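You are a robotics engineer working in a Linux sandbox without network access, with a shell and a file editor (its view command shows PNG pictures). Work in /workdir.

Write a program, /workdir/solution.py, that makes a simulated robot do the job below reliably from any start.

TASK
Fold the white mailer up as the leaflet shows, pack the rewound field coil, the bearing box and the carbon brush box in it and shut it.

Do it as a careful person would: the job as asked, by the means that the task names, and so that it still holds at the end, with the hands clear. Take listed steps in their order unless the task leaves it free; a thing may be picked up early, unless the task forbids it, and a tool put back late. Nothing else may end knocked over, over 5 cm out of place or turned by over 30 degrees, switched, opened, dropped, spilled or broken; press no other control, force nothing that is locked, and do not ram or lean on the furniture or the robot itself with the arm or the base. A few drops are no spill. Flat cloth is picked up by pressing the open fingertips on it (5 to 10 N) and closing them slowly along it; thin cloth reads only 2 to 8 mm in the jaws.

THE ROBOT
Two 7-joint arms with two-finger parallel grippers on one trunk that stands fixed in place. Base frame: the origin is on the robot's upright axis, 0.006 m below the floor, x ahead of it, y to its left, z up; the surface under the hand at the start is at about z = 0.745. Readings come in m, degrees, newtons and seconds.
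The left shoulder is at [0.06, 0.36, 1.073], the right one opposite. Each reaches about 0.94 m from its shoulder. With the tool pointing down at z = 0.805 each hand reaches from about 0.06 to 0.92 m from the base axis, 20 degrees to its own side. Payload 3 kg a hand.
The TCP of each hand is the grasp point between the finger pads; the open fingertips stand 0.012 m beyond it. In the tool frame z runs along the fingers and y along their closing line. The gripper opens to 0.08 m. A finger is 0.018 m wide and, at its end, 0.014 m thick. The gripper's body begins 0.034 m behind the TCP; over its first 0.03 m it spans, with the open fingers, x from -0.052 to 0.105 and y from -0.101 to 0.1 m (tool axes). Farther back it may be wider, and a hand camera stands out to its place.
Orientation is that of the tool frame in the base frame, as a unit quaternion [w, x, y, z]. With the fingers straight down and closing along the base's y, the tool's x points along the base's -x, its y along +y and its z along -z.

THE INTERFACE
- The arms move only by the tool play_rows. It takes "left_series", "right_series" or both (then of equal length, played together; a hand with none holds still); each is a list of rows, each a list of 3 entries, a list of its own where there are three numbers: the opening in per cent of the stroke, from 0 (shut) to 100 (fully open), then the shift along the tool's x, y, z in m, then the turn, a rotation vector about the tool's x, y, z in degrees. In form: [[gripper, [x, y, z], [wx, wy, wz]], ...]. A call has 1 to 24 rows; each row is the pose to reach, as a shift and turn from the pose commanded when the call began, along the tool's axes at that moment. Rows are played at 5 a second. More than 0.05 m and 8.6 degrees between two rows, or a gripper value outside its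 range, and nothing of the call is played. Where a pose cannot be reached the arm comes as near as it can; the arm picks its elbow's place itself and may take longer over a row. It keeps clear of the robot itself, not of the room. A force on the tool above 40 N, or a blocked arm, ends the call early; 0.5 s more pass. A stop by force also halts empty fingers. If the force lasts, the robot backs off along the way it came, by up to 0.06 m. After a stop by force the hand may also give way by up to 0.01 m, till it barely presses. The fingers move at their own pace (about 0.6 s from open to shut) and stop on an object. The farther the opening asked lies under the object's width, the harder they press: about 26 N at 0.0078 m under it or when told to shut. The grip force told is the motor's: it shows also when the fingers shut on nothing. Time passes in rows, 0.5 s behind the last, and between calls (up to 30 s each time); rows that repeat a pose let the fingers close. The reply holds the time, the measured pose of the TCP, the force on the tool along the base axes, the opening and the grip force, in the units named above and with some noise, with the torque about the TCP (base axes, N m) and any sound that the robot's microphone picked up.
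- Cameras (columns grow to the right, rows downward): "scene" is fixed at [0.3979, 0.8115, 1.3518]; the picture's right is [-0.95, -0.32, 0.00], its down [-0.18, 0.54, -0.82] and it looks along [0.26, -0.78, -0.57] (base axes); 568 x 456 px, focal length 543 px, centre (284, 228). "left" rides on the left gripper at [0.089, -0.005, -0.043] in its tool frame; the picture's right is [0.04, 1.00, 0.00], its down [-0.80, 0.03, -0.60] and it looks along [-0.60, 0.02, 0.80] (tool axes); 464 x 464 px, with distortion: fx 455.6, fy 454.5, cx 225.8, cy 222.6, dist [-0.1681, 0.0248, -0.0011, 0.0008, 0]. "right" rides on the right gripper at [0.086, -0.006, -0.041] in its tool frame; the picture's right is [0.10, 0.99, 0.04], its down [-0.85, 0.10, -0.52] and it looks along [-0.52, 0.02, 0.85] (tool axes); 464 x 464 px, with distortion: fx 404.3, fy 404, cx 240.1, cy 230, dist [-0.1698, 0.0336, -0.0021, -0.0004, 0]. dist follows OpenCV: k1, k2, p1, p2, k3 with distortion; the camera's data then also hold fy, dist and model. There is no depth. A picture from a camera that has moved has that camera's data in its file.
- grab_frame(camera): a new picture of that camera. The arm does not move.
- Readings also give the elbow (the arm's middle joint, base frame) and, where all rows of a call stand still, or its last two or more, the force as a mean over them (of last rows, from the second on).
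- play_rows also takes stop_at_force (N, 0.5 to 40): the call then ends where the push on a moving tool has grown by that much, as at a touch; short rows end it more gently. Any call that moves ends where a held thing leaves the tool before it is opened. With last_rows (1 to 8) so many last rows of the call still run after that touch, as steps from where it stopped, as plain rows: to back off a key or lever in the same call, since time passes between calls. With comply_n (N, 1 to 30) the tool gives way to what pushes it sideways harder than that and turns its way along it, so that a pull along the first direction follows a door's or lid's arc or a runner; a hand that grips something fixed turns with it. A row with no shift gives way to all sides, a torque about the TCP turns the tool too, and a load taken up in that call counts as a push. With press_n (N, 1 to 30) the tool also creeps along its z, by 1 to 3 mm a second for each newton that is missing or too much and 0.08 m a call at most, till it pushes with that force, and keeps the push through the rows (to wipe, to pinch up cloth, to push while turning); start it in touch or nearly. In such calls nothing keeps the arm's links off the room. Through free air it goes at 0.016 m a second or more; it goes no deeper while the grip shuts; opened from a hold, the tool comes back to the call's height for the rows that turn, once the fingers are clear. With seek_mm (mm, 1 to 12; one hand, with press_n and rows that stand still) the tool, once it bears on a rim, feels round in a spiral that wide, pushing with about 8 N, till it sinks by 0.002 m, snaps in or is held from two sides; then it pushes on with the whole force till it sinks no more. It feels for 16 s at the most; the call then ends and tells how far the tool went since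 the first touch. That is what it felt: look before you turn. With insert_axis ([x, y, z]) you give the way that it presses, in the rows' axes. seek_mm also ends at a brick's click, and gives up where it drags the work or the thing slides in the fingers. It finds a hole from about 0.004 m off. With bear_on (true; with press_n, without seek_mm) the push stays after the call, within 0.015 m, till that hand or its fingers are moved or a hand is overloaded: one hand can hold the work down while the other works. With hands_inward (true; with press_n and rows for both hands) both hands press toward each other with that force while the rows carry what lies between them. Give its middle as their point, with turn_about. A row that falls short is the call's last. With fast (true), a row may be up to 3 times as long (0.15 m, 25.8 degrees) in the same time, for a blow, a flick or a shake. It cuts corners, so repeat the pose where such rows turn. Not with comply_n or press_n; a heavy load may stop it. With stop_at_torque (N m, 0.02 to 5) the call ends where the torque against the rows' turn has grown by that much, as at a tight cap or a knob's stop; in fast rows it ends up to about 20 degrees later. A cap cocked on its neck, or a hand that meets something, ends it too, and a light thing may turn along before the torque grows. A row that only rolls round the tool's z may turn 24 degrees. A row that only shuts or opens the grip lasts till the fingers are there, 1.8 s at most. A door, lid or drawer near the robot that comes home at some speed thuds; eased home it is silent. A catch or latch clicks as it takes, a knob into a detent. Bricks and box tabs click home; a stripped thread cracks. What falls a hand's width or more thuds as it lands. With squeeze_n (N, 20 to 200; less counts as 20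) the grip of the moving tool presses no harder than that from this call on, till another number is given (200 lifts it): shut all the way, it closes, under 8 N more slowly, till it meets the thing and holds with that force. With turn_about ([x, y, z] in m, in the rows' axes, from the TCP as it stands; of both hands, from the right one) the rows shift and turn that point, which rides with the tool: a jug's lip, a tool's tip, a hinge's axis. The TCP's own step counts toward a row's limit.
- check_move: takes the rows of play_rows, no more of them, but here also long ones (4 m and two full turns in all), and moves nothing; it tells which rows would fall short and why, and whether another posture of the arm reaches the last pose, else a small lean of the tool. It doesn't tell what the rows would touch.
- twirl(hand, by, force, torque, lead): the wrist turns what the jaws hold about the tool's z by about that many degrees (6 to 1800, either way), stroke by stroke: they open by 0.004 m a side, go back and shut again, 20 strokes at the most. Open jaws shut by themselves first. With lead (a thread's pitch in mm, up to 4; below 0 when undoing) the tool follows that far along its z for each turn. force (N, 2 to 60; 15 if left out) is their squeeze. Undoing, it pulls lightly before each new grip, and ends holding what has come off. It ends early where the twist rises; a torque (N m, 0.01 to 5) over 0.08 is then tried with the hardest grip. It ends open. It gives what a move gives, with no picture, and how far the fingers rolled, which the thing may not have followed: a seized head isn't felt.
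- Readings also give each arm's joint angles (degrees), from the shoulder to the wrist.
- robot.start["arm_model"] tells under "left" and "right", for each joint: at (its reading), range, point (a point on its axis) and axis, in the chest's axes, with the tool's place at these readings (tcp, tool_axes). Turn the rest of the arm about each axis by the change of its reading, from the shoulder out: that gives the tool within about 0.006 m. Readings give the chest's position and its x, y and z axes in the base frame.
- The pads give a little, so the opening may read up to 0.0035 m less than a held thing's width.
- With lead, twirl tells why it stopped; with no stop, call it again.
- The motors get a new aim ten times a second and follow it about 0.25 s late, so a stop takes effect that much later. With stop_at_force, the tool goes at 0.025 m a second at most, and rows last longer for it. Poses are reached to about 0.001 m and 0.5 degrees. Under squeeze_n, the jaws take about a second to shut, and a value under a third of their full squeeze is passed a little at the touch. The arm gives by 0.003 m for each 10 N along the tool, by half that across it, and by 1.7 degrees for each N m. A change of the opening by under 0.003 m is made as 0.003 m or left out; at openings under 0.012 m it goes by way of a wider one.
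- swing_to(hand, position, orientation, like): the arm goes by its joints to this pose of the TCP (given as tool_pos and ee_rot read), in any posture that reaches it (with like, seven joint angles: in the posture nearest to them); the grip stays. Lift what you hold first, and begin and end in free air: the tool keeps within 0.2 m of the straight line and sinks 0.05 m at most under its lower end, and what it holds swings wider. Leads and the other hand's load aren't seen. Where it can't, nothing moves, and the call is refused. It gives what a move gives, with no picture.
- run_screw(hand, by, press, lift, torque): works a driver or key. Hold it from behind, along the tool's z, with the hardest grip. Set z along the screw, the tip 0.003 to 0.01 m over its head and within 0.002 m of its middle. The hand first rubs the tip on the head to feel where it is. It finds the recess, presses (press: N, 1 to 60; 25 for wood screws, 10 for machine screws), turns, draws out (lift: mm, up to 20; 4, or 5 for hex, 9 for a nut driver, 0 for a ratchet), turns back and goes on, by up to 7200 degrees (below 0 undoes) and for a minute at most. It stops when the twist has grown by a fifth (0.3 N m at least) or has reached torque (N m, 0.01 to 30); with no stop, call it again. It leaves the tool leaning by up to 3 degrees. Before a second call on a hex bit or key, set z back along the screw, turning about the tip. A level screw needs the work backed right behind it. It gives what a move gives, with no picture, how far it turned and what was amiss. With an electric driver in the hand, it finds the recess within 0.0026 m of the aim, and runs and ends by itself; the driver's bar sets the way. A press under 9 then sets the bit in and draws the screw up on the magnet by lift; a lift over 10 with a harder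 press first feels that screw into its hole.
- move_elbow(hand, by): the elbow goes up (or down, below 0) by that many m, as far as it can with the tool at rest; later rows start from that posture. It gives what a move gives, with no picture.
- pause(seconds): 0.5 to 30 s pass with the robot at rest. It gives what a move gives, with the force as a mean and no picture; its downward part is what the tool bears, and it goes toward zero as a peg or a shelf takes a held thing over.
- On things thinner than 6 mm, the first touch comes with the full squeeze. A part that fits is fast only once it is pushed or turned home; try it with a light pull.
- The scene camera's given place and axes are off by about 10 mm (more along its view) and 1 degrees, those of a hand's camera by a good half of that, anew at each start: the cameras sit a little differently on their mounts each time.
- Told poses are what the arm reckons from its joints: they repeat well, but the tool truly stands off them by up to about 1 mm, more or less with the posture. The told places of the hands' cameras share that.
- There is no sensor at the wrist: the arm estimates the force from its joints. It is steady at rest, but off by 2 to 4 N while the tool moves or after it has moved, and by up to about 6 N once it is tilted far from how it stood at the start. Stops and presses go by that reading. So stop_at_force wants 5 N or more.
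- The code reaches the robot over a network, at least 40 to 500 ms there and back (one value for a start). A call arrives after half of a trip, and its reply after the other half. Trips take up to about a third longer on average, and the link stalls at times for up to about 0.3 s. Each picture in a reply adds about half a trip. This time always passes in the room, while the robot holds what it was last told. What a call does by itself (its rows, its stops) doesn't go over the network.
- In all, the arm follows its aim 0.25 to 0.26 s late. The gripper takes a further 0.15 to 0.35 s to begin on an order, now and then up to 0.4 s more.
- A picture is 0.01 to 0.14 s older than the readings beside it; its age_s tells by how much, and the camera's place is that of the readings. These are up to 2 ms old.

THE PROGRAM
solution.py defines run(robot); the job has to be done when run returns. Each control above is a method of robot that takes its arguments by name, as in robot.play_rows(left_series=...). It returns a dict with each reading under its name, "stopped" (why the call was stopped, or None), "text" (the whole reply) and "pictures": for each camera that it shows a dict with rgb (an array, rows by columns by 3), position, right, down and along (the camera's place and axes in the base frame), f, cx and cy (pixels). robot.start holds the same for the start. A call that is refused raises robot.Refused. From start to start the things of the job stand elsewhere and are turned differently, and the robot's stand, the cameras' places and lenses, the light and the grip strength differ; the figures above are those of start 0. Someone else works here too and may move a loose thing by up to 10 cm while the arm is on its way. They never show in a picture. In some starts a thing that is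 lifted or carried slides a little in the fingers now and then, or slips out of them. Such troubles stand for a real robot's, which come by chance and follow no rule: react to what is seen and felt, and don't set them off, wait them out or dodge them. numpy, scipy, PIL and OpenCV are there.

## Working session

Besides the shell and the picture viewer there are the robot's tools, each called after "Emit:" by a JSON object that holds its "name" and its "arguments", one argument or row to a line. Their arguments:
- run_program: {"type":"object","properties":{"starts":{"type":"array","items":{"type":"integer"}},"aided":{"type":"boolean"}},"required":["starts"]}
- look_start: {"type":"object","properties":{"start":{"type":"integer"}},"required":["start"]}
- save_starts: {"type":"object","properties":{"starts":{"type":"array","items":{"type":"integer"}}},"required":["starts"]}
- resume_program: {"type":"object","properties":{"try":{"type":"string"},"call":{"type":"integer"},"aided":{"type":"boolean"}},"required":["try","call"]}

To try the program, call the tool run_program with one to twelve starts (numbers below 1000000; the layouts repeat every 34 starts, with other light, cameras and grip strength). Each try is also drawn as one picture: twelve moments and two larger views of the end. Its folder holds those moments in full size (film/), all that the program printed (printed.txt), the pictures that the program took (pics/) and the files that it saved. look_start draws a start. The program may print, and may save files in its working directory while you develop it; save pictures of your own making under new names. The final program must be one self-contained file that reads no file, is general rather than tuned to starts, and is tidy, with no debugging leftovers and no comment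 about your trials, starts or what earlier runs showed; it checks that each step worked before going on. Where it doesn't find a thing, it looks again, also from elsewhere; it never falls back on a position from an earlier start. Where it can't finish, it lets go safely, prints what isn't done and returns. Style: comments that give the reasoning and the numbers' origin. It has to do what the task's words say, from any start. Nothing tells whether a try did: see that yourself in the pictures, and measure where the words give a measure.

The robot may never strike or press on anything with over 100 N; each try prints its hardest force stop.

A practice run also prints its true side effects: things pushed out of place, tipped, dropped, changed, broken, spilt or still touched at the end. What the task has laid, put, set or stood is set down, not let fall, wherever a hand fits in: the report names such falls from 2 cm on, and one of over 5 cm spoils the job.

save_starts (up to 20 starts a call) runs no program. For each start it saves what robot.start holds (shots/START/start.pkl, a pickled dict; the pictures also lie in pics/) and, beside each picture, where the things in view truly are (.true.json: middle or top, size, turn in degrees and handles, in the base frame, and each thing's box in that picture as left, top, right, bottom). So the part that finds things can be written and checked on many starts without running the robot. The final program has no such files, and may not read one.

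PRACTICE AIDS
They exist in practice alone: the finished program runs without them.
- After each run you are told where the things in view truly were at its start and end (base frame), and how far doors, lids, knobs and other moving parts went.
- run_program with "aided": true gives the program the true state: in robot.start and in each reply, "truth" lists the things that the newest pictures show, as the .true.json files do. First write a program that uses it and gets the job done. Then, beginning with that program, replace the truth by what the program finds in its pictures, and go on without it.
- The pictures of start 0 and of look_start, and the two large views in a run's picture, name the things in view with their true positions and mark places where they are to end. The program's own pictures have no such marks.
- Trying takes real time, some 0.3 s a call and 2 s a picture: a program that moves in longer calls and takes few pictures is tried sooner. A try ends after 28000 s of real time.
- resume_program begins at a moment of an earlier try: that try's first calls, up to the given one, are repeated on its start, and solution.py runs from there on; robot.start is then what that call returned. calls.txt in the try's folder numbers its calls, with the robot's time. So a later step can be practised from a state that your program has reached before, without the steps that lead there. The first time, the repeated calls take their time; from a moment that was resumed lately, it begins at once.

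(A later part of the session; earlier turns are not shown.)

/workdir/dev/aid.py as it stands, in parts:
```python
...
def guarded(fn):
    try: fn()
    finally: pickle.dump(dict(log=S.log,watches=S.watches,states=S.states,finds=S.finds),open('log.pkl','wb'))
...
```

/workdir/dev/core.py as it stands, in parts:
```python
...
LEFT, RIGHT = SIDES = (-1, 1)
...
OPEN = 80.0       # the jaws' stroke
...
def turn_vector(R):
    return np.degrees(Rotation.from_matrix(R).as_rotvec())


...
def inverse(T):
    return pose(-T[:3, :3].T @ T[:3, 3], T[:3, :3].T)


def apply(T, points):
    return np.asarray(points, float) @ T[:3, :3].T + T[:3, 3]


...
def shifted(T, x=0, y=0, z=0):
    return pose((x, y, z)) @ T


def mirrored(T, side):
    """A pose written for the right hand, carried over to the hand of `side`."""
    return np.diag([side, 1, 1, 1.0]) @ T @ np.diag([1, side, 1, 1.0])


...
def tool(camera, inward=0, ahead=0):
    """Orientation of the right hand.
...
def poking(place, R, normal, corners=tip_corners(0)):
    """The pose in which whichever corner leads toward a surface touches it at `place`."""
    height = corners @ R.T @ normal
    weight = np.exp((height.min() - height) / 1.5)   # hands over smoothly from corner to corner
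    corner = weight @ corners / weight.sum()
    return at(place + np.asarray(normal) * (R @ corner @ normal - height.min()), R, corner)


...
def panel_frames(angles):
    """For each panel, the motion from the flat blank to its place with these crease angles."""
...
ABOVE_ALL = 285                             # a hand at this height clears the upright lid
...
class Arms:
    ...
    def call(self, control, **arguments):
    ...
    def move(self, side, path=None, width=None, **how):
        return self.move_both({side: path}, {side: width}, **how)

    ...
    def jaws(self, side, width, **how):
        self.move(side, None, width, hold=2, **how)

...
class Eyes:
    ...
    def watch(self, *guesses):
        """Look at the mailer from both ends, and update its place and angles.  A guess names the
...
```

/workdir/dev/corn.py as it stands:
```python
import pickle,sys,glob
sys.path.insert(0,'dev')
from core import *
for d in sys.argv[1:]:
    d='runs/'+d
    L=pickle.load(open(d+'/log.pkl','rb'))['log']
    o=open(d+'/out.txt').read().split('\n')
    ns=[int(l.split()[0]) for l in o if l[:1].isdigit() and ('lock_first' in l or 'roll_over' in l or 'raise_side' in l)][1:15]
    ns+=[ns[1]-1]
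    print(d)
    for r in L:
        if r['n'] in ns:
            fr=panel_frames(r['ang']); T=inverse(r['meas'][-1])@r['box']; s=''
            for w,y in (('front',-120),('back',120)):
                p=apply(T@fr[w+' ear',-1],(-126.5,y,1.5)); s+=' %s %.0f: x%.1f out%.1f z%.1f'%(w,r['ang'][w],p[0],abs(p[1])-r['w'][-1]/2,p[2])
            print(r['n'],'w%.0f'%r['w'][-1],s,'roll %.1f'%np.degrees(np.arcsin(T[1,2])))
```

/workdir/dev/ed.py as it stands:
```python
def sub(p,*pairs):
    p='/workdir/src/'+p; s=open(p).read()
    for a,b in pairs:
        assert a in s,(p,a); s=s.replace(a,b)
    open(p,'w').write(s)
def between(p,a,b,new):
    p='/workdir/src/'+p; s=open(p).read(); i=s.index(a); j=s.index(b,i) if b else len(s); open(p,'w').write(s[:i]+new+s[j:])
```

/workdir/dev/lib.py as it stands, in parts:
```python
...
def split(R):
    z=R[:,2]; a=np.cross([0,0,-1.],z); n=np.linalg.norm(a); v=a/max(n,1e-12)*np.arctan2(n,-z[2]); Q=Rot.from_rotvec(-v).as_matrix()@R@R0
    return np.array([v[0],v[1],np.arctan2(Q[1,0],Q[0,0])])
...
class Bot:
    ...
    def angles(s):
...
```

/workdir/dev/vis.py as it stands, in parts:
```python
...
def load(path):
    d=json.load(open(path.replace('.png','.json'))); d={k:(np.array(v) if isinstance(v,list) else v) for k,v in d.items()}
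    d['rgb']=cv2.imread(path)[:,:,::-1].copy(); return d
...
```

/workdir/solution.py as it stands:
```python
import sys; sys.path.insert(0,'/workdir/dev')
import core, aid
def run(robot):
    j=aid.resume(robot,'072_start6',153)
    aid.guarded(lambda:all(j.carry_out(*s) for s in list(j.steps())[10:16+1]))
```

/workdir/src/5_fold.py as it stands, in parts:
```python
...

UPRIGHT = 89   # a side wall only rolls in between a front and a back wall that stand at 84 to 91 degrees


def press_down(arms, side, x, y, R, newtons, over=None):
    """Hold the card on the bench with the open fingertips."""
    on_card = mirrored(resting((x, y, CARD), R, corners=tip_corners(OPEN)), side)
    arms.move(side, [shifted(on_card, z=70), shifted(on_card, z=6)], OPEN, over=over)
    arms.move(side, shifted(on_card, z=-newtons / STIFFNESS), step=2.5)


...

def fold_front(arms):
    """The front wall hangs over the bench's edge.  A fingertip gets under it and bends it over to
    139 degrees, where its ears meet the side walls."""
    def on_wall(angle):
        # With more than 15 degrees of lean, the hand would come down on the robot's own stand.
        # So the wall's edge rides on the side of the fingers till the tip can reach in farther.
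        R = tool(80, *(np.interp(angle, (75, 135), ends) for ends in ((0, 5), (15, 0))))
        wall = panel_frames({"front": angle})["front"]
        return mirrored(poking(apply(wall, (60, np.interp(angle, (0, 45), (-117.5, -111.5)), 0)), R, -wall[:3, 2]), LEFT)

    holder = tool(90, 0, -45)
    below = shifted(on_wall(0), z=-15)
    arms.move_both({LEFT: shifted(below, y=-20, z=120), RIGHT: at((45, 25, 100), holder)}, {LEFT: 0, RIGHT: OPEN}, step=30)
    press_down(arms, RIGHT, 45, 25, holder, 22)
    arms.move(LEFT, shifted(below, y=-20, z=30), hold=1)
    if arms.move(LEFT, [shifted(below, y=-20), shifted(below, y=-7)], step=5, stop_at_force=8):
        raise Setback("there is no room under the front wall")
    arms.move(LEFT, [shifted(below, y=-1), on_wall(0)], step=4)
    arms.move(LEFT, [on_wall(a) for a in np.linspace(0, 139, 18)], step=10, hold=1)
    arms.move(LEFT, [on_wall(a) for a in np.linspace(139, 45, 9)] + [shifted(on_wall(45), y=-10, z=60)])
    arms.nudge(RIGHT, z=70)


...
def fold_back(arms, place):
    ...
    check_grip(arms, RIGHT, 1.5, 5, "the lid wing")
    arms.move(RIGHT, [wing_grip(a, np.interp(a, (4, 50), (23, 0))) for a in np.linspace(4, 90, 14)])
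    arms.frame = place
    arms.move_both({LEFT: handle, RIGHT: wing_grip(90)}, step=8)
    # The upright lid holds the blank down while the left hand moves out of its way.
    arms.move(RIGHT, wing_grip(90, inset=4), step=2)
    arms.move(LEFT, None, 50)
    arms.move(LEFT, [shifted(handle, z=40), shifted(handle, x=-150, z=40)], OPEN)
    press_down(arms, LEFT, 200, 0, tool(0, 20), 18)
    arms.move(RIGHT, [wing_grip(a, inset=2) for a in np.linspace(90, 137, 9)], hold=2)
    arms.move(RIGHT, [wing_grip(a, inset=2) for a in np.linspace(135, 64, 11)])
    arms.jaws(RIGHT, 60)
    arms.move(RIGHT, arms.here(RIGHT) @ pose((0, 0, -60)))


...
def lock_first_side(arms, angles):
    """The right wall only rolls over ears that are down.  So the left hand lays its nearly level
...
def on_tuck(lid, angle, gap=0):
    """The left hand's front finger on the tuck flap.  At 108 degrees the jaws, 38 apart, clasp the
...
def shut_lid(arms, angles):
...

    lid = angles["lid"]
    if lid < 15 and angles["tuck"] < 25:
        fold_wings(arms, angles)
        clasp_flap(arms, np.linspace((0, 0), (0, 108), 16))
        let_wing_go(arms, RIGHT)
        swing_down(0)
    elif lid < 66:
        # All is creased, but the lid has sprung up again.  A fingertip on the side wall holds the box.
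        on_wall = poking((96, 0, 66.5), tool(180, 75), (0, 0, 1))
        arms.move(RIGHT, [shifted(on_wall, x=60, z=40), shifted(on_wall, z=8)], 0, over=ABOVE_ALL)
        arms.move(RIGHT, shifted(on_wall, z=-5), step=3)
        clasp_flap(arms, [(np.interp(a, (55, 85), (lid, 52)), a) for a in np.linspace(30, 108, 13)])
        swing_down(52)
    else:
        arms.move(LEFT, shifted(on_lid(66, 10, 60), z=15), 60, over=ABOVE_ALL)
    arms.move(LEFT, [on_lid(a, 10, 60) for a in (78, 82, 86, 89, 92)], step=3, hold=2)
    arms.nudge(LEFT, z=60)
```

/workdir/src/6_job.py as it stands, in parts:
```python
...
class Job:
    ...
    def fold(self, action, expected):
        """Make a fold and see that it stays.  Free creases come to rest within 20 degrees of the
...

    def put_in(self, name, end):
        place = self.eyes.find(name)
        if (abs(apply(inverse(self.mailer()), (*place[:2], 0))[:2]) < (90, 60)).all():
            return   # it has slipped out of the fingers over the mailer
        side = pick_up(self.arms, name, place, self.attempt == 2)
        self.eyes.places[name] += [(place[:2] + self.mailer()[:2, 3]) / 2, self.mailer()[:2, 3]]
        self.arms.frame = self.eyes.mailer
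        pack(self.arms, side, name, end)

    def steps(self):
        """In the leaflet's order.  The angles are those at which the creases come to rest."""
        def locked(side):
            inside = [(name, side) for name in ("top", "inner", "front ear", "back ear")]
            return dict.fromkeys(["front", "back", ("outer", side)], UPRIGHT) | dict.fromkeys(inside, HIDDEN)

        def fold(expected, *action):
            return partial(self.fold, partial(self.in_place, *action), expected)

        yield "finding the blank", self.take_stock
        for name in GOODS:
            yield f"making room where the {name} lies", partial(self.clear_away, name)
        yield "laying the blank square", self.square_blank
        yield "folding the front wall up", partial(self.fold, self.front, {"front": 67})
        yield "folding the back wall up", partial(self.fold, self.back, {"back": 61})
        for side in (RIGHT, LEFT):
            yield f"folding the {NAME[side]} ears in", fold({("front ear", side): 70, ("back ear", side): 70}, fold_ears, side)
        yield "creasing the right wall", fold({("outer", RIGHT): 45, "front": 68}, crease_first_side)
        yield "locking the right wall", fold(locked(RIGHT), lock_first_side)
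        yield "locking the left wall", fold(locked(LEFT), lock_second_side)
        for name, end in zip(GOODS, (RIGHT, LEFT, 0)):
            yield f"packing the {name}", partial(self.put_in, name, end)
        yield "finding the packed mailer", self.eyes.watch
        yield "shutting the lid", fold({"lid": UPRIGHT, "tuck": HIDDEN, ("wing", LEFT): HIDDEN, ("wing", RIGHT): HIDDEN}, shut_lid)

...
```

Emit:
{"name": "resume_program", "arguments": {
  "try": "072_start11",
  "call": 346,
  "aided": true
}}

```text
start 11: the program ran to its end; ended at 1071 s after 83 calls; force stops 2, the hardest at 57 N; side effects: none; picture: runs/073_start11/film.png
truly, at the start (base frame, m): white mailer middle [0.613, -0.105, 0.751], turned -169.0 degrees; rewound field coil middle [0.479, -0.269, 0.758], turned -55.0 degrees; white mailer inside top [0.613, -0.109, 0.752], turned -169.0 degrees; bearing box middle [0.788, 0.255, 0.758], turned 60.0 degrees; carbon brush box middle [0.547, -0.383, 0.758], turned 7.0 degrees; white mailer right lid wing middle [0.539, -0.308, 0.751], turned to 0.0 degrees (shut 90.0, open 0.0); white mailer tuck flap middle [0.664, -0.373, 0.751], turned to 0.0 degrees (shut 90.0, open 0.0); white mailer lid middle [0.647, -0.287, 0.751], turned to 0.0 degrees (shut 90.0, open 0.0); white mailer right front ear middle [0.475, -0.038, 0.751], turned to -0.0 degrees (shut 90.0, open 0.0); white mailer right back ear middle [0.51, -0.219, 0.751], turned to -0.0 degrees (shut 90.0, open 0.0); white mailer back wall middle [0.63, -0.197, 0.751], turned to -0.1 degrees (shut 90.0, open 0.0); white mailer left lid wing middle [0.756, -0.267, 0.751], turned to -0.0 degrees (shut 90.0, open 0.0); white mailer right wall top middle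 [0.451, -0.136, 0.751], turned to -0.0 degrees (shut 90.0, open 0.0); white mailer right inner wall middle [0.417, -0.143, 0.751], turned to -0.0 degrees (shut 90.0, open 0.0); white mailer right outer wall middle [0.485, -0.13, 0.751], turned to -0.0 degrees (shut 90.0, open 0.0); white mailer front wall middle [0.595, -0.014, 0.751], turned to -0.0 degrees (shut 90.0, open 0.0)
truly, at the end (base frame, m): white mailer middle [0.568, 0.008, 0.751], turned -96.0 degrees; bearing box middle [0.566, 0.059, 0.761], turned 85.0 degrees; carbon brush box middle [0.557, 0.009, 0.761], turned -6.0 degrees; white mailer left lid wing middle [0.575, 0.094, 0.829], turned to 93.3 degrees (shut 90.0, open 0.0); white mailer left wall top middle [0.578, 0.103, 0.814], turned to 90.0 degrees (shut 90.0, open 0.0)
truly, parts that move: white mailer right lid wing turns from 90 (shut) to 0 (open) degrees: 0 at the start, 0 to 172 on the way, 102.6 at the end; white mailer tuck flap turns from 90 (shut) to 0 (open) degrees: 0 at the start, 0 to 103.6 on the way, 33.6 at the end; white mailer lid turns from 90 (shut) to 0 (open) degrees: 0 at the start, -2.2 to 88.5 on the way, 55 at the end; white mailer right front ear turns from 90 (shut) to 0 (open) degrees: -0 at the start, -0.1 to 131.8 on the way, 89.6 at the end; white mailer right back ear turns from 90 (shut) to 0 (open) degrees: -0 at the start, -0.1 to 127.3 on the way, 89.5 at the end; white mailer back wall turns from 90 (shut) to 0 (open) degrees: -0.1 at the start, -0.1 to 91.2 on the way, 90.7 at the end; white mailer left lid wing turns from 90 (shut) to 0 (open) degrees: -0 at the start, -0 to 172 on the way, 93.3 at the end; white mailer right wall top turns from 90 (shut) to 0 (open) degrees: -0 at the start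, -0.1 to 99.2 on the way, 90.3 at the end
While shutting the lid: it did not stay folded
While shutting the lid: it did not stay folded
While shutting the lid: it did not stay folded
While shutting the lid: stopped in row 4 (left hand): the force on the tool passed its limit at 57 N (the readings are from after the stop); the commanded pose is now the measured one
```

```bash
cd /workdir && cut -c1-170 runs/073_start11/out.txt | head -40; ./res 072_start11 308 16 16
```

```text
348 shut_lid:96 R[93,0,83 F-4,2,0 g0.0/21N] box 2,3,0/0,0,0 
349 shut_lid:97 R[93,1,74 F-4,1,9 g0.0/21N] 
350 clasp_flap:70 L[-168,-21,298 F-1,-3,1 g38.0] 
351 clasp_flap:71 L[0,-19,201 F0,0,1 g38.0] 
352 clasp_flap:72 L[1,-29,117 F1,-2,2 g38.2] box 1,15,0/0,0,-6 L=58 T=75
353 clasp_flap:73 L[0,-28,116 F1,-2,2 g33.7] 
354 swing_down:83 L[0,-41,83 F0,0,1 g33.3] L=74 T=78
355 swing_down:85 L[1,-56,87 F3,-1,1 g60.2] T=61
356 shut_lid:2 L[1,-61,65 F-3,-2,13 g60.3] L=87 T=45
357 shut_lid:3 L[0,-61,120 F2,-1,1 g60.1] box 2,15,0/0,0,-6 L=60 T=49
359 views_from:30 L[-169,-27,298 F1,-1,1 g80.0] R[169,-30,298 F-2,2,1 g79.5] box 1,16,0/0,0,-6 L=51
== 361 watch q0.56 1s moved 0,13,-6d err 1.4,3.2,-0.5/0.0 L=53 T=90(49) lw=90 rw=90(103)
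## While shutting the lid: it did not stay folded
362 let_go:41 R[172,-26,298 F-2,2,1 g79.5] box 1,3,0/0,0,0 
363 let_go:44 R[178,-26,383 F-2,0,-2 g79.5] box 2,3,0/0,0,0 
364 let_go:46 R[427,-154,313 F-2,0,2 g79.5] box 2,3,0/0,0,-1 
365 let_go:41 L[-164,-57,298 F1,0,1 g80.0] 
366 let_go:44 L[-171,-56,383 F1,-2,1 g80.0] 
367 let_go:46 L[-414,-138,312 F0,0,0 g80.0] box 1,3,0/0,0,0 
368 views_from:30 L[-169,-28,297 F1,1,0 g80.0] R[168,-30,298 F-1,1,0 g79.5] 
== 370 watch q0.67 2s moved 0,0,0d err 1.4,3.2,-0.5/0.0 T=10(49) lw=100(93) rw=102
372 shut_lid:96 R[93,0,83 F-3,3,0 g0.0/21N] box 2,3,0/0,0,0 
373 shut_lid:97 R[93,0,74 F-4,1,9 g0.0/21N] 
374 clasp_flap:70 L[-170,-28,297 F2,0,0 g38.1] 
375 clasp_flap:71 L[0,-53,175 F1,-1,1 g38.1] 
376 clasp_flap:72 L[0,-29,116 F1,-1,3 g38.6] box 1,8,0/0,0,-3 L=58 T=87
377 clasp_flap:73 L[0,-28,116 F1,-1,3 g33.5/3N] T=90
378 swing_down:83 L[1,-41,82 F1,-2,2 g32.8] box 1,9,0/0,0,-3 L=76 T=85
379 swing_down:85 L[0,-57,85 F2,1,1 g60.0] T=61
380 shut_lid:2 L[1,-62,65 F-3,-3,12 g59.5] L=87 T=45
381 shut_lid:3 L[0,-62,119 F0,1,0 g59.8] box 1,10,0/0,0,-3 L=60 T=49
383 views_from:30 L[-169,-27,297 F1,-1,0 g79.8] R[168,-30,298 F-2,0,-1 g80.0] box 0,9,0/0,0,-3 L=53
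   ~ 386 left -13,-11,32,131,13,58,-58 > 27,-10,-7,132,4,56,-51 0.4,0.3,-0.5
== 386 watch q0.53 1s moved -1,7,-3d err 1.5,2.7,-0.5/-0.1 T=90(49) lw=90 rw=90(103)
## While shutting the lid: it did not stay folded
387 let_go:41 R[171,-28,298 F-2,0,0 g80.0] box 1,3,0/0,0,0 
388 let_go:44 R[178,-28,383 F-1,0,-1 g80.0] box 2,3,0/0,0,0 
389 let_go:46 R[436,-139,314 F-1,0,1 g80.0] 
390 let_go:41 L[-166,-45,298 F-1,-1,0 g79.8] 
391 let_go:44 L[-172,-46,382 F-2,0,0 g79.8] 
```

Emit:
{"name": "resume_program", "arguments": {
  "try": "072_start11",
  "call": 308,
  "aided": true
}}

```text
start 11: the program ran to its end; ended at 848 s after 37 calls; force stops 0; side effects: none; picture: runs/074_start11/film.png
truly, at the start (base frame, m): white mailer middle [0.613, -0.105, 0.751], turned -169.0 degrees; rewound field coil middle [0.479, -0.269, 0.758], turned -55.0 degrees; white mailer inside top [0.613, -0.109, 0.752], turned -169.0 degrees; bearing box middle [0.788, 0.255, 0.758], turned 60.0 degrees; carbon brush box middle [0.547, -0.383, 0.758], turned 7.0 degrees; white mailer right lid wing middle [0.539, -0.308, 0.751], turned to 0.0 degrees (shut 90.0, open 0.0); white mailer tuck flap middle [0.664, -0.373, 0.751], turned to 0.0 degrees (shut 90.0, open 0.0); white mailer lid middle [0.647, -0.287, 0.751], turned to 0.0 degrees (shut 90.0, open 0.0); white mailer right front ear middle [0.475, -0.038, 0.751], turned to -0.0 degrees (shut 90.0, open 0.0); white mailer right back ear middle [0.51, -0.219, 0.751], turned to -0.0 degrees (shut 90.0, open 0.0); white mailer back wall middle [0.63, -0.197, 0.751], turned to -0.1 degrees (shut 90.0, open 0.0); white mailer left lid wing middle [0.756, -0.267, 0.751], turned to -0.0 degrees (shut 90.0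, open 0.0); white mailer right wall top middle [0.451, -0.136, 0.751], turned to -0.0 degrees (shut 90.0, open 0.0); white mailer right inner wall middle [0.417, -0.143, 0.751], turned to -0.0 degrees (shut 90.0, open 0.0); white mailer right outer wall middle [0.485, -0.13, 0.751], turned to -0.0 degrees (shut 90.0, open 0.0); white mailer front wall middle [0.595, -0.014, 0.751], turned to -0.0 degrees (shut 90.0, open 0.0)
truly, at the end (base frame, m): white mailer left wall top middle [0.533, 0.101, 0.814], turned to 90.1 degrees (shut 90.0, open 0.0); white mailer right wall top middle [0.545, -0.089, 0.814], turned to 90.0 degrees (shut 90.0, open 0.0); white mailer left lid wing middle [0.534, 0.091, 0.788], turned to 93.9 degrees (shut 90.0, open 0.0); white mailer left outer wall middle [0.533, 0.104, 0.782], turned to 89.6 degrees (shut 90.0, open 0.0); white mailer right lid wing middle [0.545, -0.076, 0.789], turned to 103.0 degrees (shut 90.0, open 0.0); white mailer left inner wall middle [0.533, 0.097, 0.783], turned to 89.3 degrees (shut 90.0, open 0.0); white mailer right outer wall middle [0.545, -0.092, 0.782], turned to 89.6 degrees (shut 90.0, open 0.0); white mailer right inner wall middle [0.545, -0.085, 0.783], turned to 89.4 degrees (shut 90.0, open 0.0); white mailer lid middle [0.54, 0.006, 0.811], turned to 91.1 degrees (shut 90.0, open 0.0); white mailer front wall middle [0.477, 0.002, 0.782], turned to 89.2 degrees (shut 90.0, open 0.0); white mailer tuck flap middle [0.48, 0.002, 0.781], turned to 88.5 degrees (shut 90.0, open 0.0); white mailer back wall middle [0.6, 0.01, 0.782], turned to 91.1 degrees (shut 90.0, open 0.0)
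truly, parts that move: white mailer right lid wing turns from 90 (shut) to 0 (open) degrees: 0 at the start, 0 to 172 on the way, 103 at the end; white mailer tuck flap turns from 90 (shut) to 0 (open) degrees: 0 at the start, -0.6 to 113.4 on the way, 88.5 at the end; white mailer lid turns from 90 (shut) to 0 (open) degrees: 0 at the start, -2.5 to 91.1 on the way, 91.1 at the end; white mailer right front ear turns from 90 (shut) to 0 (open) degrees: -0 at the start, -0.1 to 131.8 on the way, 89.5 at the end; white mailer right back ear turns from 90 (shut) to 0 (open) degrees: -0 at the start, -0.1 to 127.3 on the way, 89.5 at the end; white mailer back wall turns from 90 (shut) to 0 (open) degrees: -0.1 at the start, -0.1 to 91.1 on the way, 91.1 at the end; white mailer left lid wing turns from 90 (shut) to 0 (open) degrees: -0 at the start, -0 to 172 on the way, 93.9 at the end; white mailer right wall top turns from 90 (shut) to 0 (open) degrees: -0 at the start, -0.1 to 99.2 on the way, 90 at the end
```

```bash
cd /workdir && cut -c1-170 runs/074_start11/out.txt | tail -18; ./res 072_start6 153 10 16
```

```text
326 fold_wing:28 R[122,114,136 F-2,3,1 g49.7] box 2,-3,0/0,0,0 
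327 fold_wing:29 R[58,70,136 F-2,0,1 g49.8] box 1,-4,0/0,0,0 rw=158
328 fold_wing:31 R[57,61,136 F-4,4,-1 g7.3/5N] box 2,0,0/0,0,1 rw=172 L=0
329 clasp_flap:70 L[-30,62,212 F-1,1,0 g38.0] 
330 clasp_flap:71 L[0,109,220 F-1,-1,0 g38.0] box 1,0,0/0,0,0 
331 clasp_flap:72 L[0,48,170 F-1,2,6 g38.2] R[57,60,136 F-4,-2,0 g6.9/19N] box 1,2,0/0,0,0 T=101
332 clasp_flap:73 L[0,48,169 F1,4,5 g33.9/4N] box 1,1,0/0,0,1 T=107
   ! 333 {'stopped': 'stopped in row 3 (left hand): the held thing left the tool; the commanded pose is now the measured one'}
   ! 334 {'stopped': 'stopped in row 1 (left hand): the held thing left the tool; the commanded pose is now the measured one'}
335 let_wing_go:36 R[56,48,137 F-3,3,-1 g49.8] box 0,-3,0/0,0,-2 rw=137 T=112
336 let_wing_go:37 R[96,46,137 F-5,1,0 g49.8] rw=103
337 let_wing_go:38 R[176,46,158 F-4,2,-1 g49.8] 
338 swing_down:83 L[0,-41,80 F0,1,2 g33.5/3N] box 0,2,0/0,0,-1 L=73
339 swing_down:85 L[0,-56,84 F1,1,1 g60.5] T=102
340 shut_lid:2 L[0,-60,58 F1,-1,4 g60.5] L=91 T=88
341 shut_lid:3 L[-1,-61,117 F1,-1,0 g60.5] 
343 views_from:30 L[-169,-30,296 F0,1,0 g80.0] R[169,-30,299 F-1,1,0 g79.8] box 0,1,0/0,0,-1 
== 345 watch q0.90 1s moved -1,2,-2d err 1.3,-0.1,-0.5/0.2 L=91 T=90 lw=90 rw=90(103)
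```

Emit:
{"name": "resume_program", "arguments": {
  "try": "072_start6",
  "call": 153,
  "aided": true
}}

```text
start 6: the program ran to its end; ended at 719 s after 145 calls; force stops 0; side effects: none; picture: runs/075_start6/film.png
truly, at the start (base frame, m): white mailer middle [0.477, 0.139, 0.749], turned -81.0 degrees; rewound field coil middle [0.66, 0.495, 0.756], turned -75.0 degrees; white mailer inside top [0.481, 0.14, 0.751], turned -81.0 degrees; bearing box middle [0.551, -0.143, 0.756], turned -41.0 degrees; carbon brush box middle [0.547, -0.302, 0.756], turned 60.0 degrees; white mailer left wall top middle [0.452, 0.302, 0.749], turned to 0.0 degrees (shut 90.0, open 0.0); white mailer left outer wall middle [0.457, 0.268, 0.749], turned to 0.0 degrees (shut 90.0, open 0.0); white mailer left inner wall middle [0.447, 0.336, 0.749], turned to 0.0 degrees (shut 90.0, open 0.0); white mailer left back ear middle [0.549, 0.274, 0.749], turned to 0.0 degrees (shut 90.0, open 0.0); white mailer left front ear middle [0.368, 0.246, 0.749], turned to -0.0 degrees (shut 90.0, open 0.0); white mailer left lid wing middle [0.643, 0.276, 0.749], turned to 0.0 degrees (shut 90.0, open 0.0); white mailer back wall middle [0.569, 0.153, 0.749], turned to -0.0 degrees (shut 90.0, open 0.0); white mailer right inner wall middle [0.507, -0.058, 0.749], turned to 0.0 degrees (shut 90.0, open 0.0); white mailer right wall top middle [0.502, -0.024, 0.749], turned to 0.0 degrees (shut 90.0, open 0.0); white mailer front wall middle [0.385, 0.125, 0.749], turned to 0.0 degrees (shut 90.0, open 0.0); white mailer lid middle [0.659, 0.167, 0.749], turned to -0.0 degrees (shut 90.0, open 0.0)
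truly, at the end (base frame, m): white mailer middle [0.489, 0.028, 0.749], turned -86.0 degrees; rewound field coil middle [0.66, 0.495, 0.756], turned -75.0 degrees; white mailer inside top [0.493, 0.028, 0.751], turned -86.0 degrees; bearing box middle [0.693, -0.332, 0.756], turned 0.0 degrees; carbon brush box middle [0.548, -0.415, 0.756], turned 0.0 degrees; white mailer left inner wall middle [0.474, 0.226, 0.751], turned to 0.8 degrees (shut 90.0, open 0.0); white mailer left lid wing middle [0.596, 0.147, 0.861], turned to 1.4 degrees (shut 90.0, open 0.0); white mailer left wall top middle [0.477, 0.192, 0.75], turned to 0.7 degrees (shut 90.0, open 0.0); white mailer left front ear middle [0.434, 0.126, 0.787], turned to 75.3 degrees (shut 90.0, open 0.0); white mailer right inner wall middle [0.499, -0.1, 0.828], turned to 79.2 degrees (shut 90.0, open 0.0); white mailer right wall top middle [0.5, -0.114, 0.799], turned to -6.2 degrees (shut 90.0, open 0.0); white mailer left back ear middle [0.533, 0.138, 0.787], turned to 64.4 degrees (shut 90.0, open 0.0); white mailer left outer wall middle [0.479, 0.158, 0.75], turned to 0.7 degrees (shut 90.0, open 0.0); white mailer right front ear middle [0.449, -0.08, 0.787], turned to 70.1 degrees (shut 90.0, open 0.0)
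truly, parts that move: white mailer left wall top turns from 90 (shut) to 0 (open) degrees: 0 at the start, -0.2 to 4.2 on the way, 0.7 at the end; white mailer left outer wall turns from 90 (shut) to 0 (open) degrees: 0 at the start, -2.1 to 5.1 on the way, 0.7 at the end; white mailer left inner wall turns from 90 (shut) to 0 (open) degrees: 0 at the start, 0 to 3.8 on the way, 0.8 at the end; white mailer left back ear turns from 90 (shut) to 0 (open) degrees: 0 at the start, -0.1 to 135.5 on the way, 64.4 at the end; white mailer left front ear turns from 90 (shut) to 0 (open) degrees: -0 at the start, -0.2 to 143.5 on the way, 75.3 at the end; white mailer left lid wing turns from 90 (shut) to 0 (open) degrees: 0 at the start, -1.4 to 1.4 on the way, 1.4 at the end; white mailer back wall turns from 90 (shut) to 0 (open) degrees: -0 at the start, -0 to 87 on the way, 64.1 at the end; white mailer right inner wall turns from 90 (shut) to 0 (open) degrees: 0 at the start, 0 to 144.9 on the way, 79.2 at the end
While locking the right wall: the right side wall does not go over its ears
While locking the right wall: the right side wall does not go over its ears
While locking the right wall: the right side wall does not go over its ears
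While locking the right wall: the right side wall does not go over its ears
```

```bash
cd /workdir && python3 - <<'E'
import sys; sys.path.insert(0,'dev')
from ed import *
sub('5_fold.py',("shifted(on_wall, z=8)], 0, over","shifted(on_wall, z=8)], OPEN, over"),("shifted(on_wall, z=-5), step=3","shifted(on_wall, z=-9), step=3"),("A fingertip on the side wall holds the box.","The other hand leans on the side wall."))
E
./res 072_start11 346 16 16; grep -v "let_go\|views_from" runs/075_start6/out.txt | head -42 | cut -c1-170; python3 dev/corn.py 075_start6 | head -14
```

```text
154 pinch_front_wall:53 L[-55,-78,62 F0,0,4 g69.7] box 0,1,0/0,0,0 
155 pinch_front_wall:54 L[-55,-78,38 F-2,1,4 g69.7] 
156 pinch_front_wall:55 L[-55,-78,38 F-2,1,4 g2.5/42N] 
157 in_place:20 L[-55,-79,38 F-2,2,2 g2.5/42N] box -1,0,0/0,0,0 
== 166 watch q0.82 1s moved -1,-4,0d err 1.1,1.2,-0.3/-0.4 F=56 lfe=80(75) lbe=74(70) rbe=66
168 lock_first_side:70 L[-94,26,85 F1,-1,5 g79.8] R[245,0,31 F1,-3,1 g0.0/32N] box 1,1,0/0,0,0 
169 bear_down:72 L[-95,25,81 F0,-1,6 g79.8] 
170 bear_down:72 L[-95,26,77 F0,0,6 g79.8] 
171 bear_down:72 L[-95,27,77 F-1,0,12 g79.8] box 1,1,1/-1,0,0 
172 bear_down:72 L[-95,27,76 F-2,0,15 g79.8] 
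173 bear_down:72 L[-96,28,76 F-3,1,19 g79.8] box 1,1,2/-2,0,0 lbe=67
174 fetch:65 L[-96,5,74 F-4,4,19 g79.2] box 1,1,0/0,0,0 ro=38 B=70
176 raise_side:87 R[104,0,93 F4,1,-1 g0.0/33N] box 1,1,0/0,0,1 rbe=93 ri=5 rt=7 ro=92 rfe=93
177 fetch:65 L[-97,-13,74 F-7,1,32 g79.8] box 1,0,1/0,0,1 rbe=90 B=87 F=46 lfe=72
178 bear_down:72 L[-97,-13,75 F-5,1,24 g79.8] 
179 lock_first_side:82 L[-96,-13,75 F-4,0,20 g79.5] box 1,0,0/0,0,1 
180 lock_first_side:82 L[-96,-11,74 F-3,-1,22 g74.2] box 1,0,1/0,0,1 F=49
181 bear_down:72 L[-96,-11,74 F-2,0,19 g74.5] 
182 lock_first_side:82 L[-96,-9,74 F-2,-2,19 g68.9] box 1,0,0/0,0,1 rt=9 F=54
183 lock_first_side:82 L[-95,-7,73 F-1,-2,18 g64.7] box 1,0,1/0,0,1 B=84 F=57 lbe=70
184 lock_first_side:82 L[-95,-6,73 F-1,-2,15 g60.2] F=60
185 bear_down:72 L[-95,-5,72 F-1,-2,20 g60.2] box 1,0,0/0,0,1 
186 lock_first_side:82 L[-95,-3,71 F-1,-3,18 g55.7] F=64
187 lock_first_side:82 L[-95,-1,70 F-2,-2,19 g51.2] F=68
188 lock_first_side:82 L[-95,1,69 F-2,-1,21 g46.5] F=73
189 roll_over:4 R[124,0,92 F0,0,1 g46.2] box 1,0,1/0,0,1 rt=15 lbe=73 lfe=75
190 roll_over:5 L[-93,1,71 F0,-2,11 g47.0] R[78,2,46 F1,-1,3 g47.0/3N] box 1,-1,0/0,0,0 ri=97 rt=27
## While locking the right wall: the right side wall does not go over its ears
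   ~ 197 right 50,-59,-49,150,-41,81,27 > -6,-37,-3,153,-2,64,-8 0.1,0.5,0.3
== 200 watch q0.54 5s moved 0,-2,0d err 1.8,1.6,-0.3/0.3 B=63 lfe=77(72) lbe=74(70) rfe=90(69) rbe=90(65) ro=40(47) rt=90(26) ri=90(50)
202 lock_first_side:70 L[-94,13,85 F-1,-2,5 g80.1] R[246,0,31 F0,-2,0 g0.0/33N] box 1,1,0/0,0,0 
203 bear_down:72 L[-94,13,82 F-1,-2,6 g80.1] 
204 bear_down:72 L[-94,13,78 F-1,-1,6 g80.1] 
205 bear_down:72 L[-94,13,77 F-1,-2,11 g80.1] 
206 bear_down:72 L[-94,13,76 F0,-2,15 g79.8] 
207 bear_down:72 L[-95,14,76 F-2,-3,21 g79.8] box 2,2,0/0,0,1 
208 fetch:65 L[-95,5,74 F-2,0,22 g79.8] ro=44 B=71 lbe=67
209 bear_down:72 L[-95,5,74 F-2,-1,20 g79.8] 
211 raise_side:84 R[69,-2,72 F5,-1,-1 g80.1] rbe=92 rt=24 ro=90 rfe=92
212 fetch:65 L[-95,-15,72 F-2,-1,23 g79.8] box 2,2,0/0,0,0 B=89
213 bear_down:72 L[-95,-15,72 F-2,-1,19 g79.8] 
214 lock_first_side:82 L[-94,-13,72 F-3,-2,19 g75.6] F=64
runs/075_start6
176 w79  front 56: x-8.9 out33.9 z7.7 back 70: x-8.4 out8.8 z2.8 roll 0.9
178 w80  front 45: x-16.3 out27.7 z8.3 back 87: x-9.4 out9.0 z3.6 roll 5.0
179 w80  front 46: x-16.5 out27.9 z8.3 back 87: x-9.5 out8.5 z3.4 roll 5.1
180 w74  front 49: x-14.4 out28.6 z7.5 back 85: x-8.3 out10.4 z3.4 roll 5.1
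182 w69  front 54: x-12.9 out28.3 z7.1 back 84: x-8.2 out12.0 z3.2 roll 4.8
183 w65  front 57: x-10.6 out29.2 z6.6 back 84: x-7.4 out11.9 z3.1 roll 4.3
184 w60  front 60: x-9.1 out29.6 z6.1 back 84: x-7.8 out12.3 z3.0 roll 3.6
186 w56  front 64: x-7.3 out29.4 z5.6 back 84: x-7.4 out12.5 z3.1 roll 2.7
187 w51  front 68: x-5.4 out29.3 z5.7 back 84: x-7.2 out12.7 z3.0 roll 1.7
188 w46  front 73: x-3.5 out28.6 z5.3 back 84: x-7.5 out12.6 z3.1 roll -0.2
189 w47  front 73: x-2.5 out29.2 z5.2 back 83: x-6.6 out12.2 z3.2 roll -0.3
190 w47  front 73: x-5.8 out28.5 z4.1 back 82: x-9.3 out13.6 z2.1 roll -0.3
202 w80  front 59: x-23.5 out36.5 z7.0 back 64: x-16.2 out9.7 z3.5 roll 3.5
```

Emit:
{"name": "resume_program", "arguments": {
  "try": "072_start11",
  "call": 346,
  "aided": true
}}

```text
start 11: the program ran to its end; ended at 1090 s after 90 calls; force stops 1, the hardest at 40 N; side effects: none; picture: runs/076_start11/film.png
truly, at the start (base frame, m): white mailer middle [0.613, -0.105, 0.751], turned -169.0 degrees; rewound field coil middle [0.479, -0.269, 0.758], turned -55.0 degrees; white mailer inside top [0.613, -0.109, 0.752], turned -169.0 degrees; bearing box middle [0.788, 0.255, 0.758], turned 60.0 degrees; carbon brush box middle [0.547, -0.383, 0.758], turned 7.0 degrees; white mailer right lid wing middle [0.539, -0.308, 0.751], turned to 0.0 degrees (shut 90.0, open 0.0); white mailer tuck flap middle [0.664, -0.373, 0.751], turned to 0.0 degrees (shut 90.0, open 0.0); white mailer lid middle [0.647, -0.287, 0.751], turned to 0.0 degrees (shut 90.0, open 0.0); white mailer right front ear middle [0.475, -0.038, 0.751], turned to -0.0 degrees (shut 90.0, open 0.0); white mailer right back ear middle [0.51, -0.219, 0.751], turned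 to -0.0 degrees (shut 90.0, open 0.0); white mailer back wall middle [0.63, -0.197, 0.751], turned to -0.1 degrees (shut 90.0, open 0.0); white mailer left lid wing middle [0.756, -0.267, 0.751], turned to -0.0 degrees (shut 90.0, open 0.0); white mailer right wall top middle [0.451, -0.136, 0.751], turned to -0.0 degrees (shut 90.0, open 0.0); white mailer right inner wall middle [0.417, -0.143, 0.751], turned to -0.0 degrees (shut 90.0, open 0.0); white mailer right outer wall middle [0.485, -0.13, 0.751], turned to -0.0 degrees (shut 90.0, open 0.0); white mailer front wall middle [0.595, -0.014, 0.751], turned to -0.0 degrees (shut 90.0, open 0.0)
truly, at the end (base frame, m): white mailer middle [0.563, 0.007, 0.751], turned -92.0 degrees; bearing box middle [0.56, 0.057, 0.761], turned 89.0 degrees; carbon brush box middle [0.554, 0.008, 0.761], turned -2.0 degrees; white mailer left lid wing middle [0.562, 0.093, 0.83], turned to 93.3 degrees (shut 90.0, open 0.0); white mailer left wall top middle [0.565, 0.102, 0.814], turned to 90.0 degrees (shut 90.0, open 0.0)
truly, parts that move: white mailer right lid wing turns from 90 (shut) to 0 (open) degrees: 0 at the start, 0 to 102.7 on the way, 102.6 at the end; white mailer tuck flap turns from 90 (shut) to 0 (open) degrees: 0 at the start, 0 to 102 on the way, 48.8 at the end; white mailer lid turns from 90 (shut) to 0 (open) degrees: 0 at the start, 0 to 87 on the way, 53.6 at the end; white mailer right front ear turns from 90 (shut) to 0 (open) degrees: -0 at the start, -0 to -0 on the way, -0 at the end; white mailer right back ear turns from 90 (shut) to 0 (open) degrees: -0 at the start, -0 to -0 on the way, -0 at the end; white mailer back wall turns from 90 (shut) to 0 (open) degrees: -0.1 at the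 start, -0.1 to 91.2 on the way, 91.2 at the end; white mailer left lid wing turns from 90 (shut) to 0 (open) degrees: -0 at the start, -0 to 93.4 on the way, 93.3 at the end; white mailer right wall top turns from 90 (shut) to 0 (open) degrees: -0 at the start, -0 to 94.8 on the way, 94.8 at the end
While shutting the lid: it did not stay folded
While shutting the lid: stopped in row 3 (left hand): the force on the tool passed its limit at 40 N (the readings are from after the stop); the commanded pose is now the measured one
While shutting the lid: it did not stay folded
While shutting the lid: it did not stay folded
```

```bash
cd /workdir && cut -c1-170 runs/076_start11/out.txt | head -14
```

```text
348 shut_lid:96 R[93,-1,83 F-2,1,1 g80.0] box 2,3,0/0,0,0 
349 shut_lid:97 R[93,2,74 F-5,1,19 g80.0] 
350 clasp_flap:70 L[-168,-20,298 F0,0,0 g37.6] 
351 clasp_flap:71 L[0,-19,202 F0,0,0 g37.6] rt=95
352 clasp_flap:72 L[1,-29,117 F2,-2,2 g38.0] R[93,2,72 F-4,3,15 g80.0] box 1,14,0/0,0,-5 L=58 T=77
353 clasp_flap:73 L[0,-29,116 F1,-1,2 g33.5] 
354 swing_down:83 L[1,-41,83 F0,-2,1 g33.0] L=74 T=79
355 swing_down:85 L[1,-57,87 F1,0,1 g60.1] T=61
356 shut_lid:2 L[1,-62,65 F-3,-3,13 g59.8] L=87 T=45
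357 shut_lid:3 L[0,-62,120 F1,0,0 g60.0] L=60 T=49
359 views_from:30 L[-170,-27,298 F1,-2,0 g79.9] R[168,-31,298 F-2,1,0 g80.0] L=51
== 361 watch q0.56 1s moved -1,12,-5d err 1.3,2.9,-0.5/-0.2 L=53 T=90(49) lw=90 rw=90(103) rt=90(95) ri=90(85)
## While shutting the lid: it did not stay folded
362 let_go:41 R[172,-27,298 F-3,2,0 g80.0] box 1,3,0/0,0,0 ri=85
```

```bash
cd /workdir && python3 - <<'E'
import pickle,sys,glob,re
sys.path.insert(0,'dev')
from core import *
for d in sorted(glob.glob('runs/0[67]*')):
    try: L={r['n']:r for r in pickle.load(open(d+'/log.pkl','rb'))['log']}
    except Exception as e: continue
    o=[l for l in open(d+'/out.txt').read().split('\n') if l[:1].isdigit() and 'crease_first' in l]
    for l in o:
        if re.search(r'^\d+ \S+ L\[[^\]]*g(39|40)',l):
            n=int(l.split()[0]); a,b=L[max(k for k in L if k<n)],L[n]; D=inverse(a['box'])@b['box']
            print(d,re.search(r'g[\d.]+/\d+N',o[0]).group(0),'F %.0f>%.0f'%(a['ang']['front'],b['ang']['front']),D[:3,3].round(0),turn_vector(D[:3,:3]).round(0),len(o)); break
E
```

```text
runs/062_start8 g2.9/22N F 71>69 [ 0.  0. -0.] [ 0. -0. -0.] 4
runs/064_start1 g2.3/45N F 71>70 [-1. 16.  2.] [-3.  0.  1.] 4
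runs/064_start4 g2.9/22N F 71>70 [ 0.  0. -1.] [ 0. -0. -0.] 4
runs/064_start5 g2.9/34N F 71>69 [0. 0. 0.] [0. 0. 0.] 4
runs/066_start1 g2.7/45N F 71>71 [0. 0. 0.] [0. 0. 0.] 6
runs/066_start14 g2.9/41N F 71>71 [0. 0. 0.] [0. 0. 0.] 6
runs/066_start5 g2.9/34N F 71>70 [0. 0. 0.] [0. 0. 0.] 6
runs/067_start10 g2.9/22N F 71>70 [0. 0. 0.] [0. 0. 0.] 6
runs/067_start15 g3.0/41N F 71>71 [0. 0. 0.] [0. 0. 0.] 6
runs/067_start9 g2.7/30N F 71>71 [0. 0. 0.] [0. 0. 0.] 6
runs/068_start17 g2.9/32N F 71>65 [-1.  4.  0.] [0. 0. 2.] 6
runs/068_start7 g2.9/26N F 71>71 [-0. -0. -0.] [ 0.  0. -0.] 6
runs/072_start0 g2.8/26N F 71>71 [0. 0. 0.] [0. 0. 0.] 6
runs/072_start11 g2.9/27N F 71>71 [0. 0. 0.] [ 0.  0. -0.] 6
runs/072_start2 g2.6/26N F 71>67 [-5.  1.  0.] [0. 0. 4.] 6
runs/072_start23 g3.0/22N F 71>71 [0. 0. 0.] [0. 0. 0.] 6
runs/072_start3 g2.9/26N F 71>71 [-0. -0.  0.] [0. 0. 0.] 6
runs/072_start6 g2.8/42N F 65>65 [-0.  0. -6.] [ 6. -0. -0.] 6
```

```bash
cd /workdir && python3 - <<'E'
import sys; sys.path.insert(0,'dev')
from ed import *
between('5_fold.py','def fold_front(arms):','    holder = tool(90, 0, -45)','''def outside_front(side, angle):
    """A fingertip on the front wall's outer face.  With more than 15 degrees of lean, the hand would
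    come down on the robot's own stand; so the wall's edge at first rides on the side of the fingers."""
    R = tool(80, *(np.interp(angle, (75, 135), ends) for ends in ((0, 5), (15, 0))))
    wall = panel_frames({"front": angle})["front"]
    place = apply(wall, (60, np.interp(angle, (0, 45), (-117.5, -111.5)), 0))
    return mirrored(poking(place, R, -wall[:3, 2]), side)


def push_front_in(arms):
    press_down(arms, LEFT, *ON_SIDE_WALL, ABOVE_ALL)
    arms.move(RIGHT, [outside_front(RIGHT, a) for a in (40, 60, 80, 60)], 0, over=ABOVE_ALL, step=8)


def fold_front(arms):
    """The front wall hangs over the bench's edge.  A fingertip gets under it and bends it over to
    139 degrees, where its ears meet the side walls."""
    on_wall = partial(outside_front, LEFT)
''')
sub('5_fold.py',('200, 0, tool(0, 20), 18','*ON_SIDE_WALL'),('''84 to 91 degrees
''','''84 to 91 degrees
ON_SIDE_WALL = (200, 0, tool(0, 20), 18)   # where, how and how hard a hand holds the open blank
'''))
sub('6_job.py',('''    def put_in(self''','''    def first_side(self, arms, angles):
        if angles["front"] < 63:   # a crease stays anywhere within 13 degrees; this is too low to be caught
            push_front_in(arms)
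            self.eyes.watch()
        lock_first_side(arms, self.eyes.angles)

    def put_in(self'''),('fold(locked(RIGHT), lock_first_side)','fold(locked(RIGHT), self.first_side)'))
E
./res 072_start11 346 16 16
python3 - <<'E'
s=open('/workdir/solution.py').read()
s=s.replace("    aid.guarded(","""    def cl(arms,path):
        arms.jaws(-1,38); arms.move(-1,core.on_tuck(*path[0],15),over=265)
        for i,p in enumerate(path):
            arms.move(-1,core.on_tuck(*p),step=8)
            if i%3==0: arms.call('grab_frame',camera='right')
        raise SystemExit
    core.clasp_flap=cl
    aid.guarded(""")
open('/workdir/solution.py','w').write(s)
E
```

```text
(no output)
```

Emit:
{"name": "resume_program", "arguments": {
  "try": "072_start11",
  "call": 346,
  "aided": true
}}

```text
start 11: the program ran to its end; ended at 888 s after 23 calls; force stops 0; side effects: mb box lid is still touched; mb box flap is still touched; mb box right dust is still touched; mb box right roll is still touched; picture: runs/077_start11/film.png
truly, at the start (base frame, m): white mailer middle [0.613, -0.105, 0.751], turned -169.0 degrees; rewound field coil middle [0.479, -0.269, 0.758], turned -55.0 degrees; white mailer inside top [0.613, -0.109, 0.752], turned -169.0 degrees; bearing box middle [0.788, 0.255, 0.758], turned 60.0 degrees; carbon brush box middle [0.547, -0.383, 0.758], turned 7.0 degrees; white mailer right lid wing middle [0.539, -0.308, 0.751], turned to 0.0 degrees (shut 90.0, open 0.0); white mailer tuck flap middle [0.664, -0.373, 0.751], turned to 0.0 degrees (shut 90.0, open 0.0); white mailer lid middle [0.647, -0.287, 0.751], turned to 0.0 degrees (shut 90.0, open 0.0); white mailer right front ear middle [0.475, -0.038, 0.751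], turned to -0.0 degrees (shut 90.0, open 0.0); white mailer right back ear middle [0.51, -0.219, 0.751], turned to -0.0 degrees (shut 90.0, open 0.0); white mailer back wall middle [0.63, -0.197, 0.751], turned to -0.1 degrees (shut 90.0, open 0.0); white mailer left lid wing middle [0.756, -0.267, 0.751], turned to -0.0 degrees (shut 90.0, open 0.0); white mailer right wall top middle [0.451, -0.136, 0.751], turned to -0.0 degrees (shut 90.0, open 0.0); white mailer right inner wall middle [0.417, -0.143, 0.751], turned to -0.0 degrees (shut 90.0, open 0.0); white mailer right outer wall middle [0.485, -0.13, 0.751], turned to -0.0 degrees (shut 90.0, open 0.0); white mailer front wall middle [0.595, -0.014, 0.751], turned to -0.0 degrees (shut 90.0, open 0.0)
truly, at the end (base frame, m): white mailer middle [0.545, 0.007, 0.751], turned -87.0 degrees; rewound field coil middle [0.54, -0.041, 0.761], turned 3.0 degrees; bearing box middle [0.54, 0.057, 0.761], turned 93.0 degrees; carbon brush box middle [0.537, 0.007, 0.761], turned 3.0 degrees; white mailer right wall top middle [0.55, -0.088, 0.813], turned to 94.8 degrees (shut 90.0, open 0.0); white mailer right lid wing middle [0.548, -0.074, 0.828], turned to 102.8 degrees (shut 90.0, open 0.0); white mailer tuck flap middle [0.489, 0.004, 0.858], turned to 84.6 degrees (shut 90.0, open 0.0); white mailer right outer wall middle [0.55, -0.091, 0.782], turned to 89.6 degrees (shut 90.0, open 0.0); white mailer right inner wall middle [0.55, -0.084, 0.782], turned to 85.2 degrees (shut 90.0, open 0.0); white mailer lid middle [0.556, 0.008, 0.847], turned to 56.6 degrees (shut 90.0, open 0.0); white mailer front wall middle [0.483, 0.004, 0.782], turned to 89.4 degrees (shut 90.0, open 0.0); white mailer left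 lid wing middle [0.538, 0.093, 0.828], turned to 93.3 degrees (shut 90.0, open 0.0); white mailer left wall top middle [0.539, 0.102, 0.814], turned to 90.1 degrees (shut 90.0, open 0.0); white mailer back wall middle [0.606, 0.011, 0.782], turned to 89.8 degrees (shut 90.0, open 0.0); white mailer left outer wall middle [0.539, 0.106, 0.782], turned to 89.6 degrees (shut 90.0, open 0.0); mailer leaflet middle [0.997, -0.087, 0.882], turned -90.0 degrees
truly, parts that move: white mailer right lid wing turns from 90 (shut) to 0 (open) degrees: 0 at the start, 0 to 102.8 on the way, 102.8 at the end; white mailer tuck flap turns from 90 (shut) to 0 (open) degrees: 0 at the start, 0 to 84.6 on the way, 84.6 at the end; white mailer lid turns from 90 (shut) to 0 (open) degrees: 0 at the start, 0 to 58.1 on the way, 56.6 at the end; white mailer right front ear turns from 90 (shut) to 0 (open) degrees: -0 at the start, -0 to -0 on the way, -0 at the end; white mailer right back ear turns from 90 (shut) to 0 (open) degrees: -0 at the start, -0 to -0 on the way, -0 at the end; white mailer back wall turns from 90 (shut) to 0 (open) degrees: -0.1 at the start, -0.1 to 91.2 on the way, 89.8 at the end; white mailer left lid wing turns from 90 (shut) to 0 (open) degrees: -0 at the start, -0 to 93.4 on the way, 93.3 at the end; white mailer right wall top turns from 90 (shut) to 0 (open) degrees: -0 at the start, -0 to 94.9 on the way, 94.8 at the end
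```

```bash
cd /workdir && cut -c1-170 runs/077_start11/out.txt | head -24; ./show s0.6 c5
```

```text
348 shut_lid:5 R[93,-1,83 F-3,1,0 g80.0] box 2,3,0/0,0,0 
349 shut_lid:6 R[93,1,74 F-4,1,20 g80.0] 
350 cl:6 L[-168,-20,298 F0,-1,0 g37.6] 
351 cl:6 L[0,-19,201 F1,1,1 g37.6] rt=95
352 cl:8 L[0,-25,188 F1,0,1 g37.6] 
354 cl:8 L[0,-27,183 F1,1,0 g37.6] ri=86
355 cl:8 L[0,-29,177 F0,1,0 g37.6] 
356 cl:8 L[0,-30,170 F-1,1,0 g37.6] 
358 cl:8 L[0,-30,164 F2,0,1 g37.6] 
359 cl:8 L[0,-34,154 F0,0,3 g37.5] L=39 T=65
360 cl:8 L[0,-38,146 F0,-4,5 g37.1] L=46
362 cl:8 L[0,-41,139 F-4,-7,9 g36.9] box 2,3,0/0,0,-1 B=85 L=53
363 cl:8 L[0,-42,129 F-2,-5,7 g36.9] box 2,8,0/0,0,-2 L=58
364 cl:8 L[0,-38,122 F-1,-1,1 g37.8] box 2,10,0/0,0,-3 B=89
366 cl:8 L[0,-35,120 F2,-1,1 g37.8] T=73
367 cl:8 L[1,-32,118 F1,-1,2 g38.0] T=78
368 cl:8 L[0,-29,117 F4,-3,2 g38.0] T=85
/workdir/runs/077_start11/ 6
```

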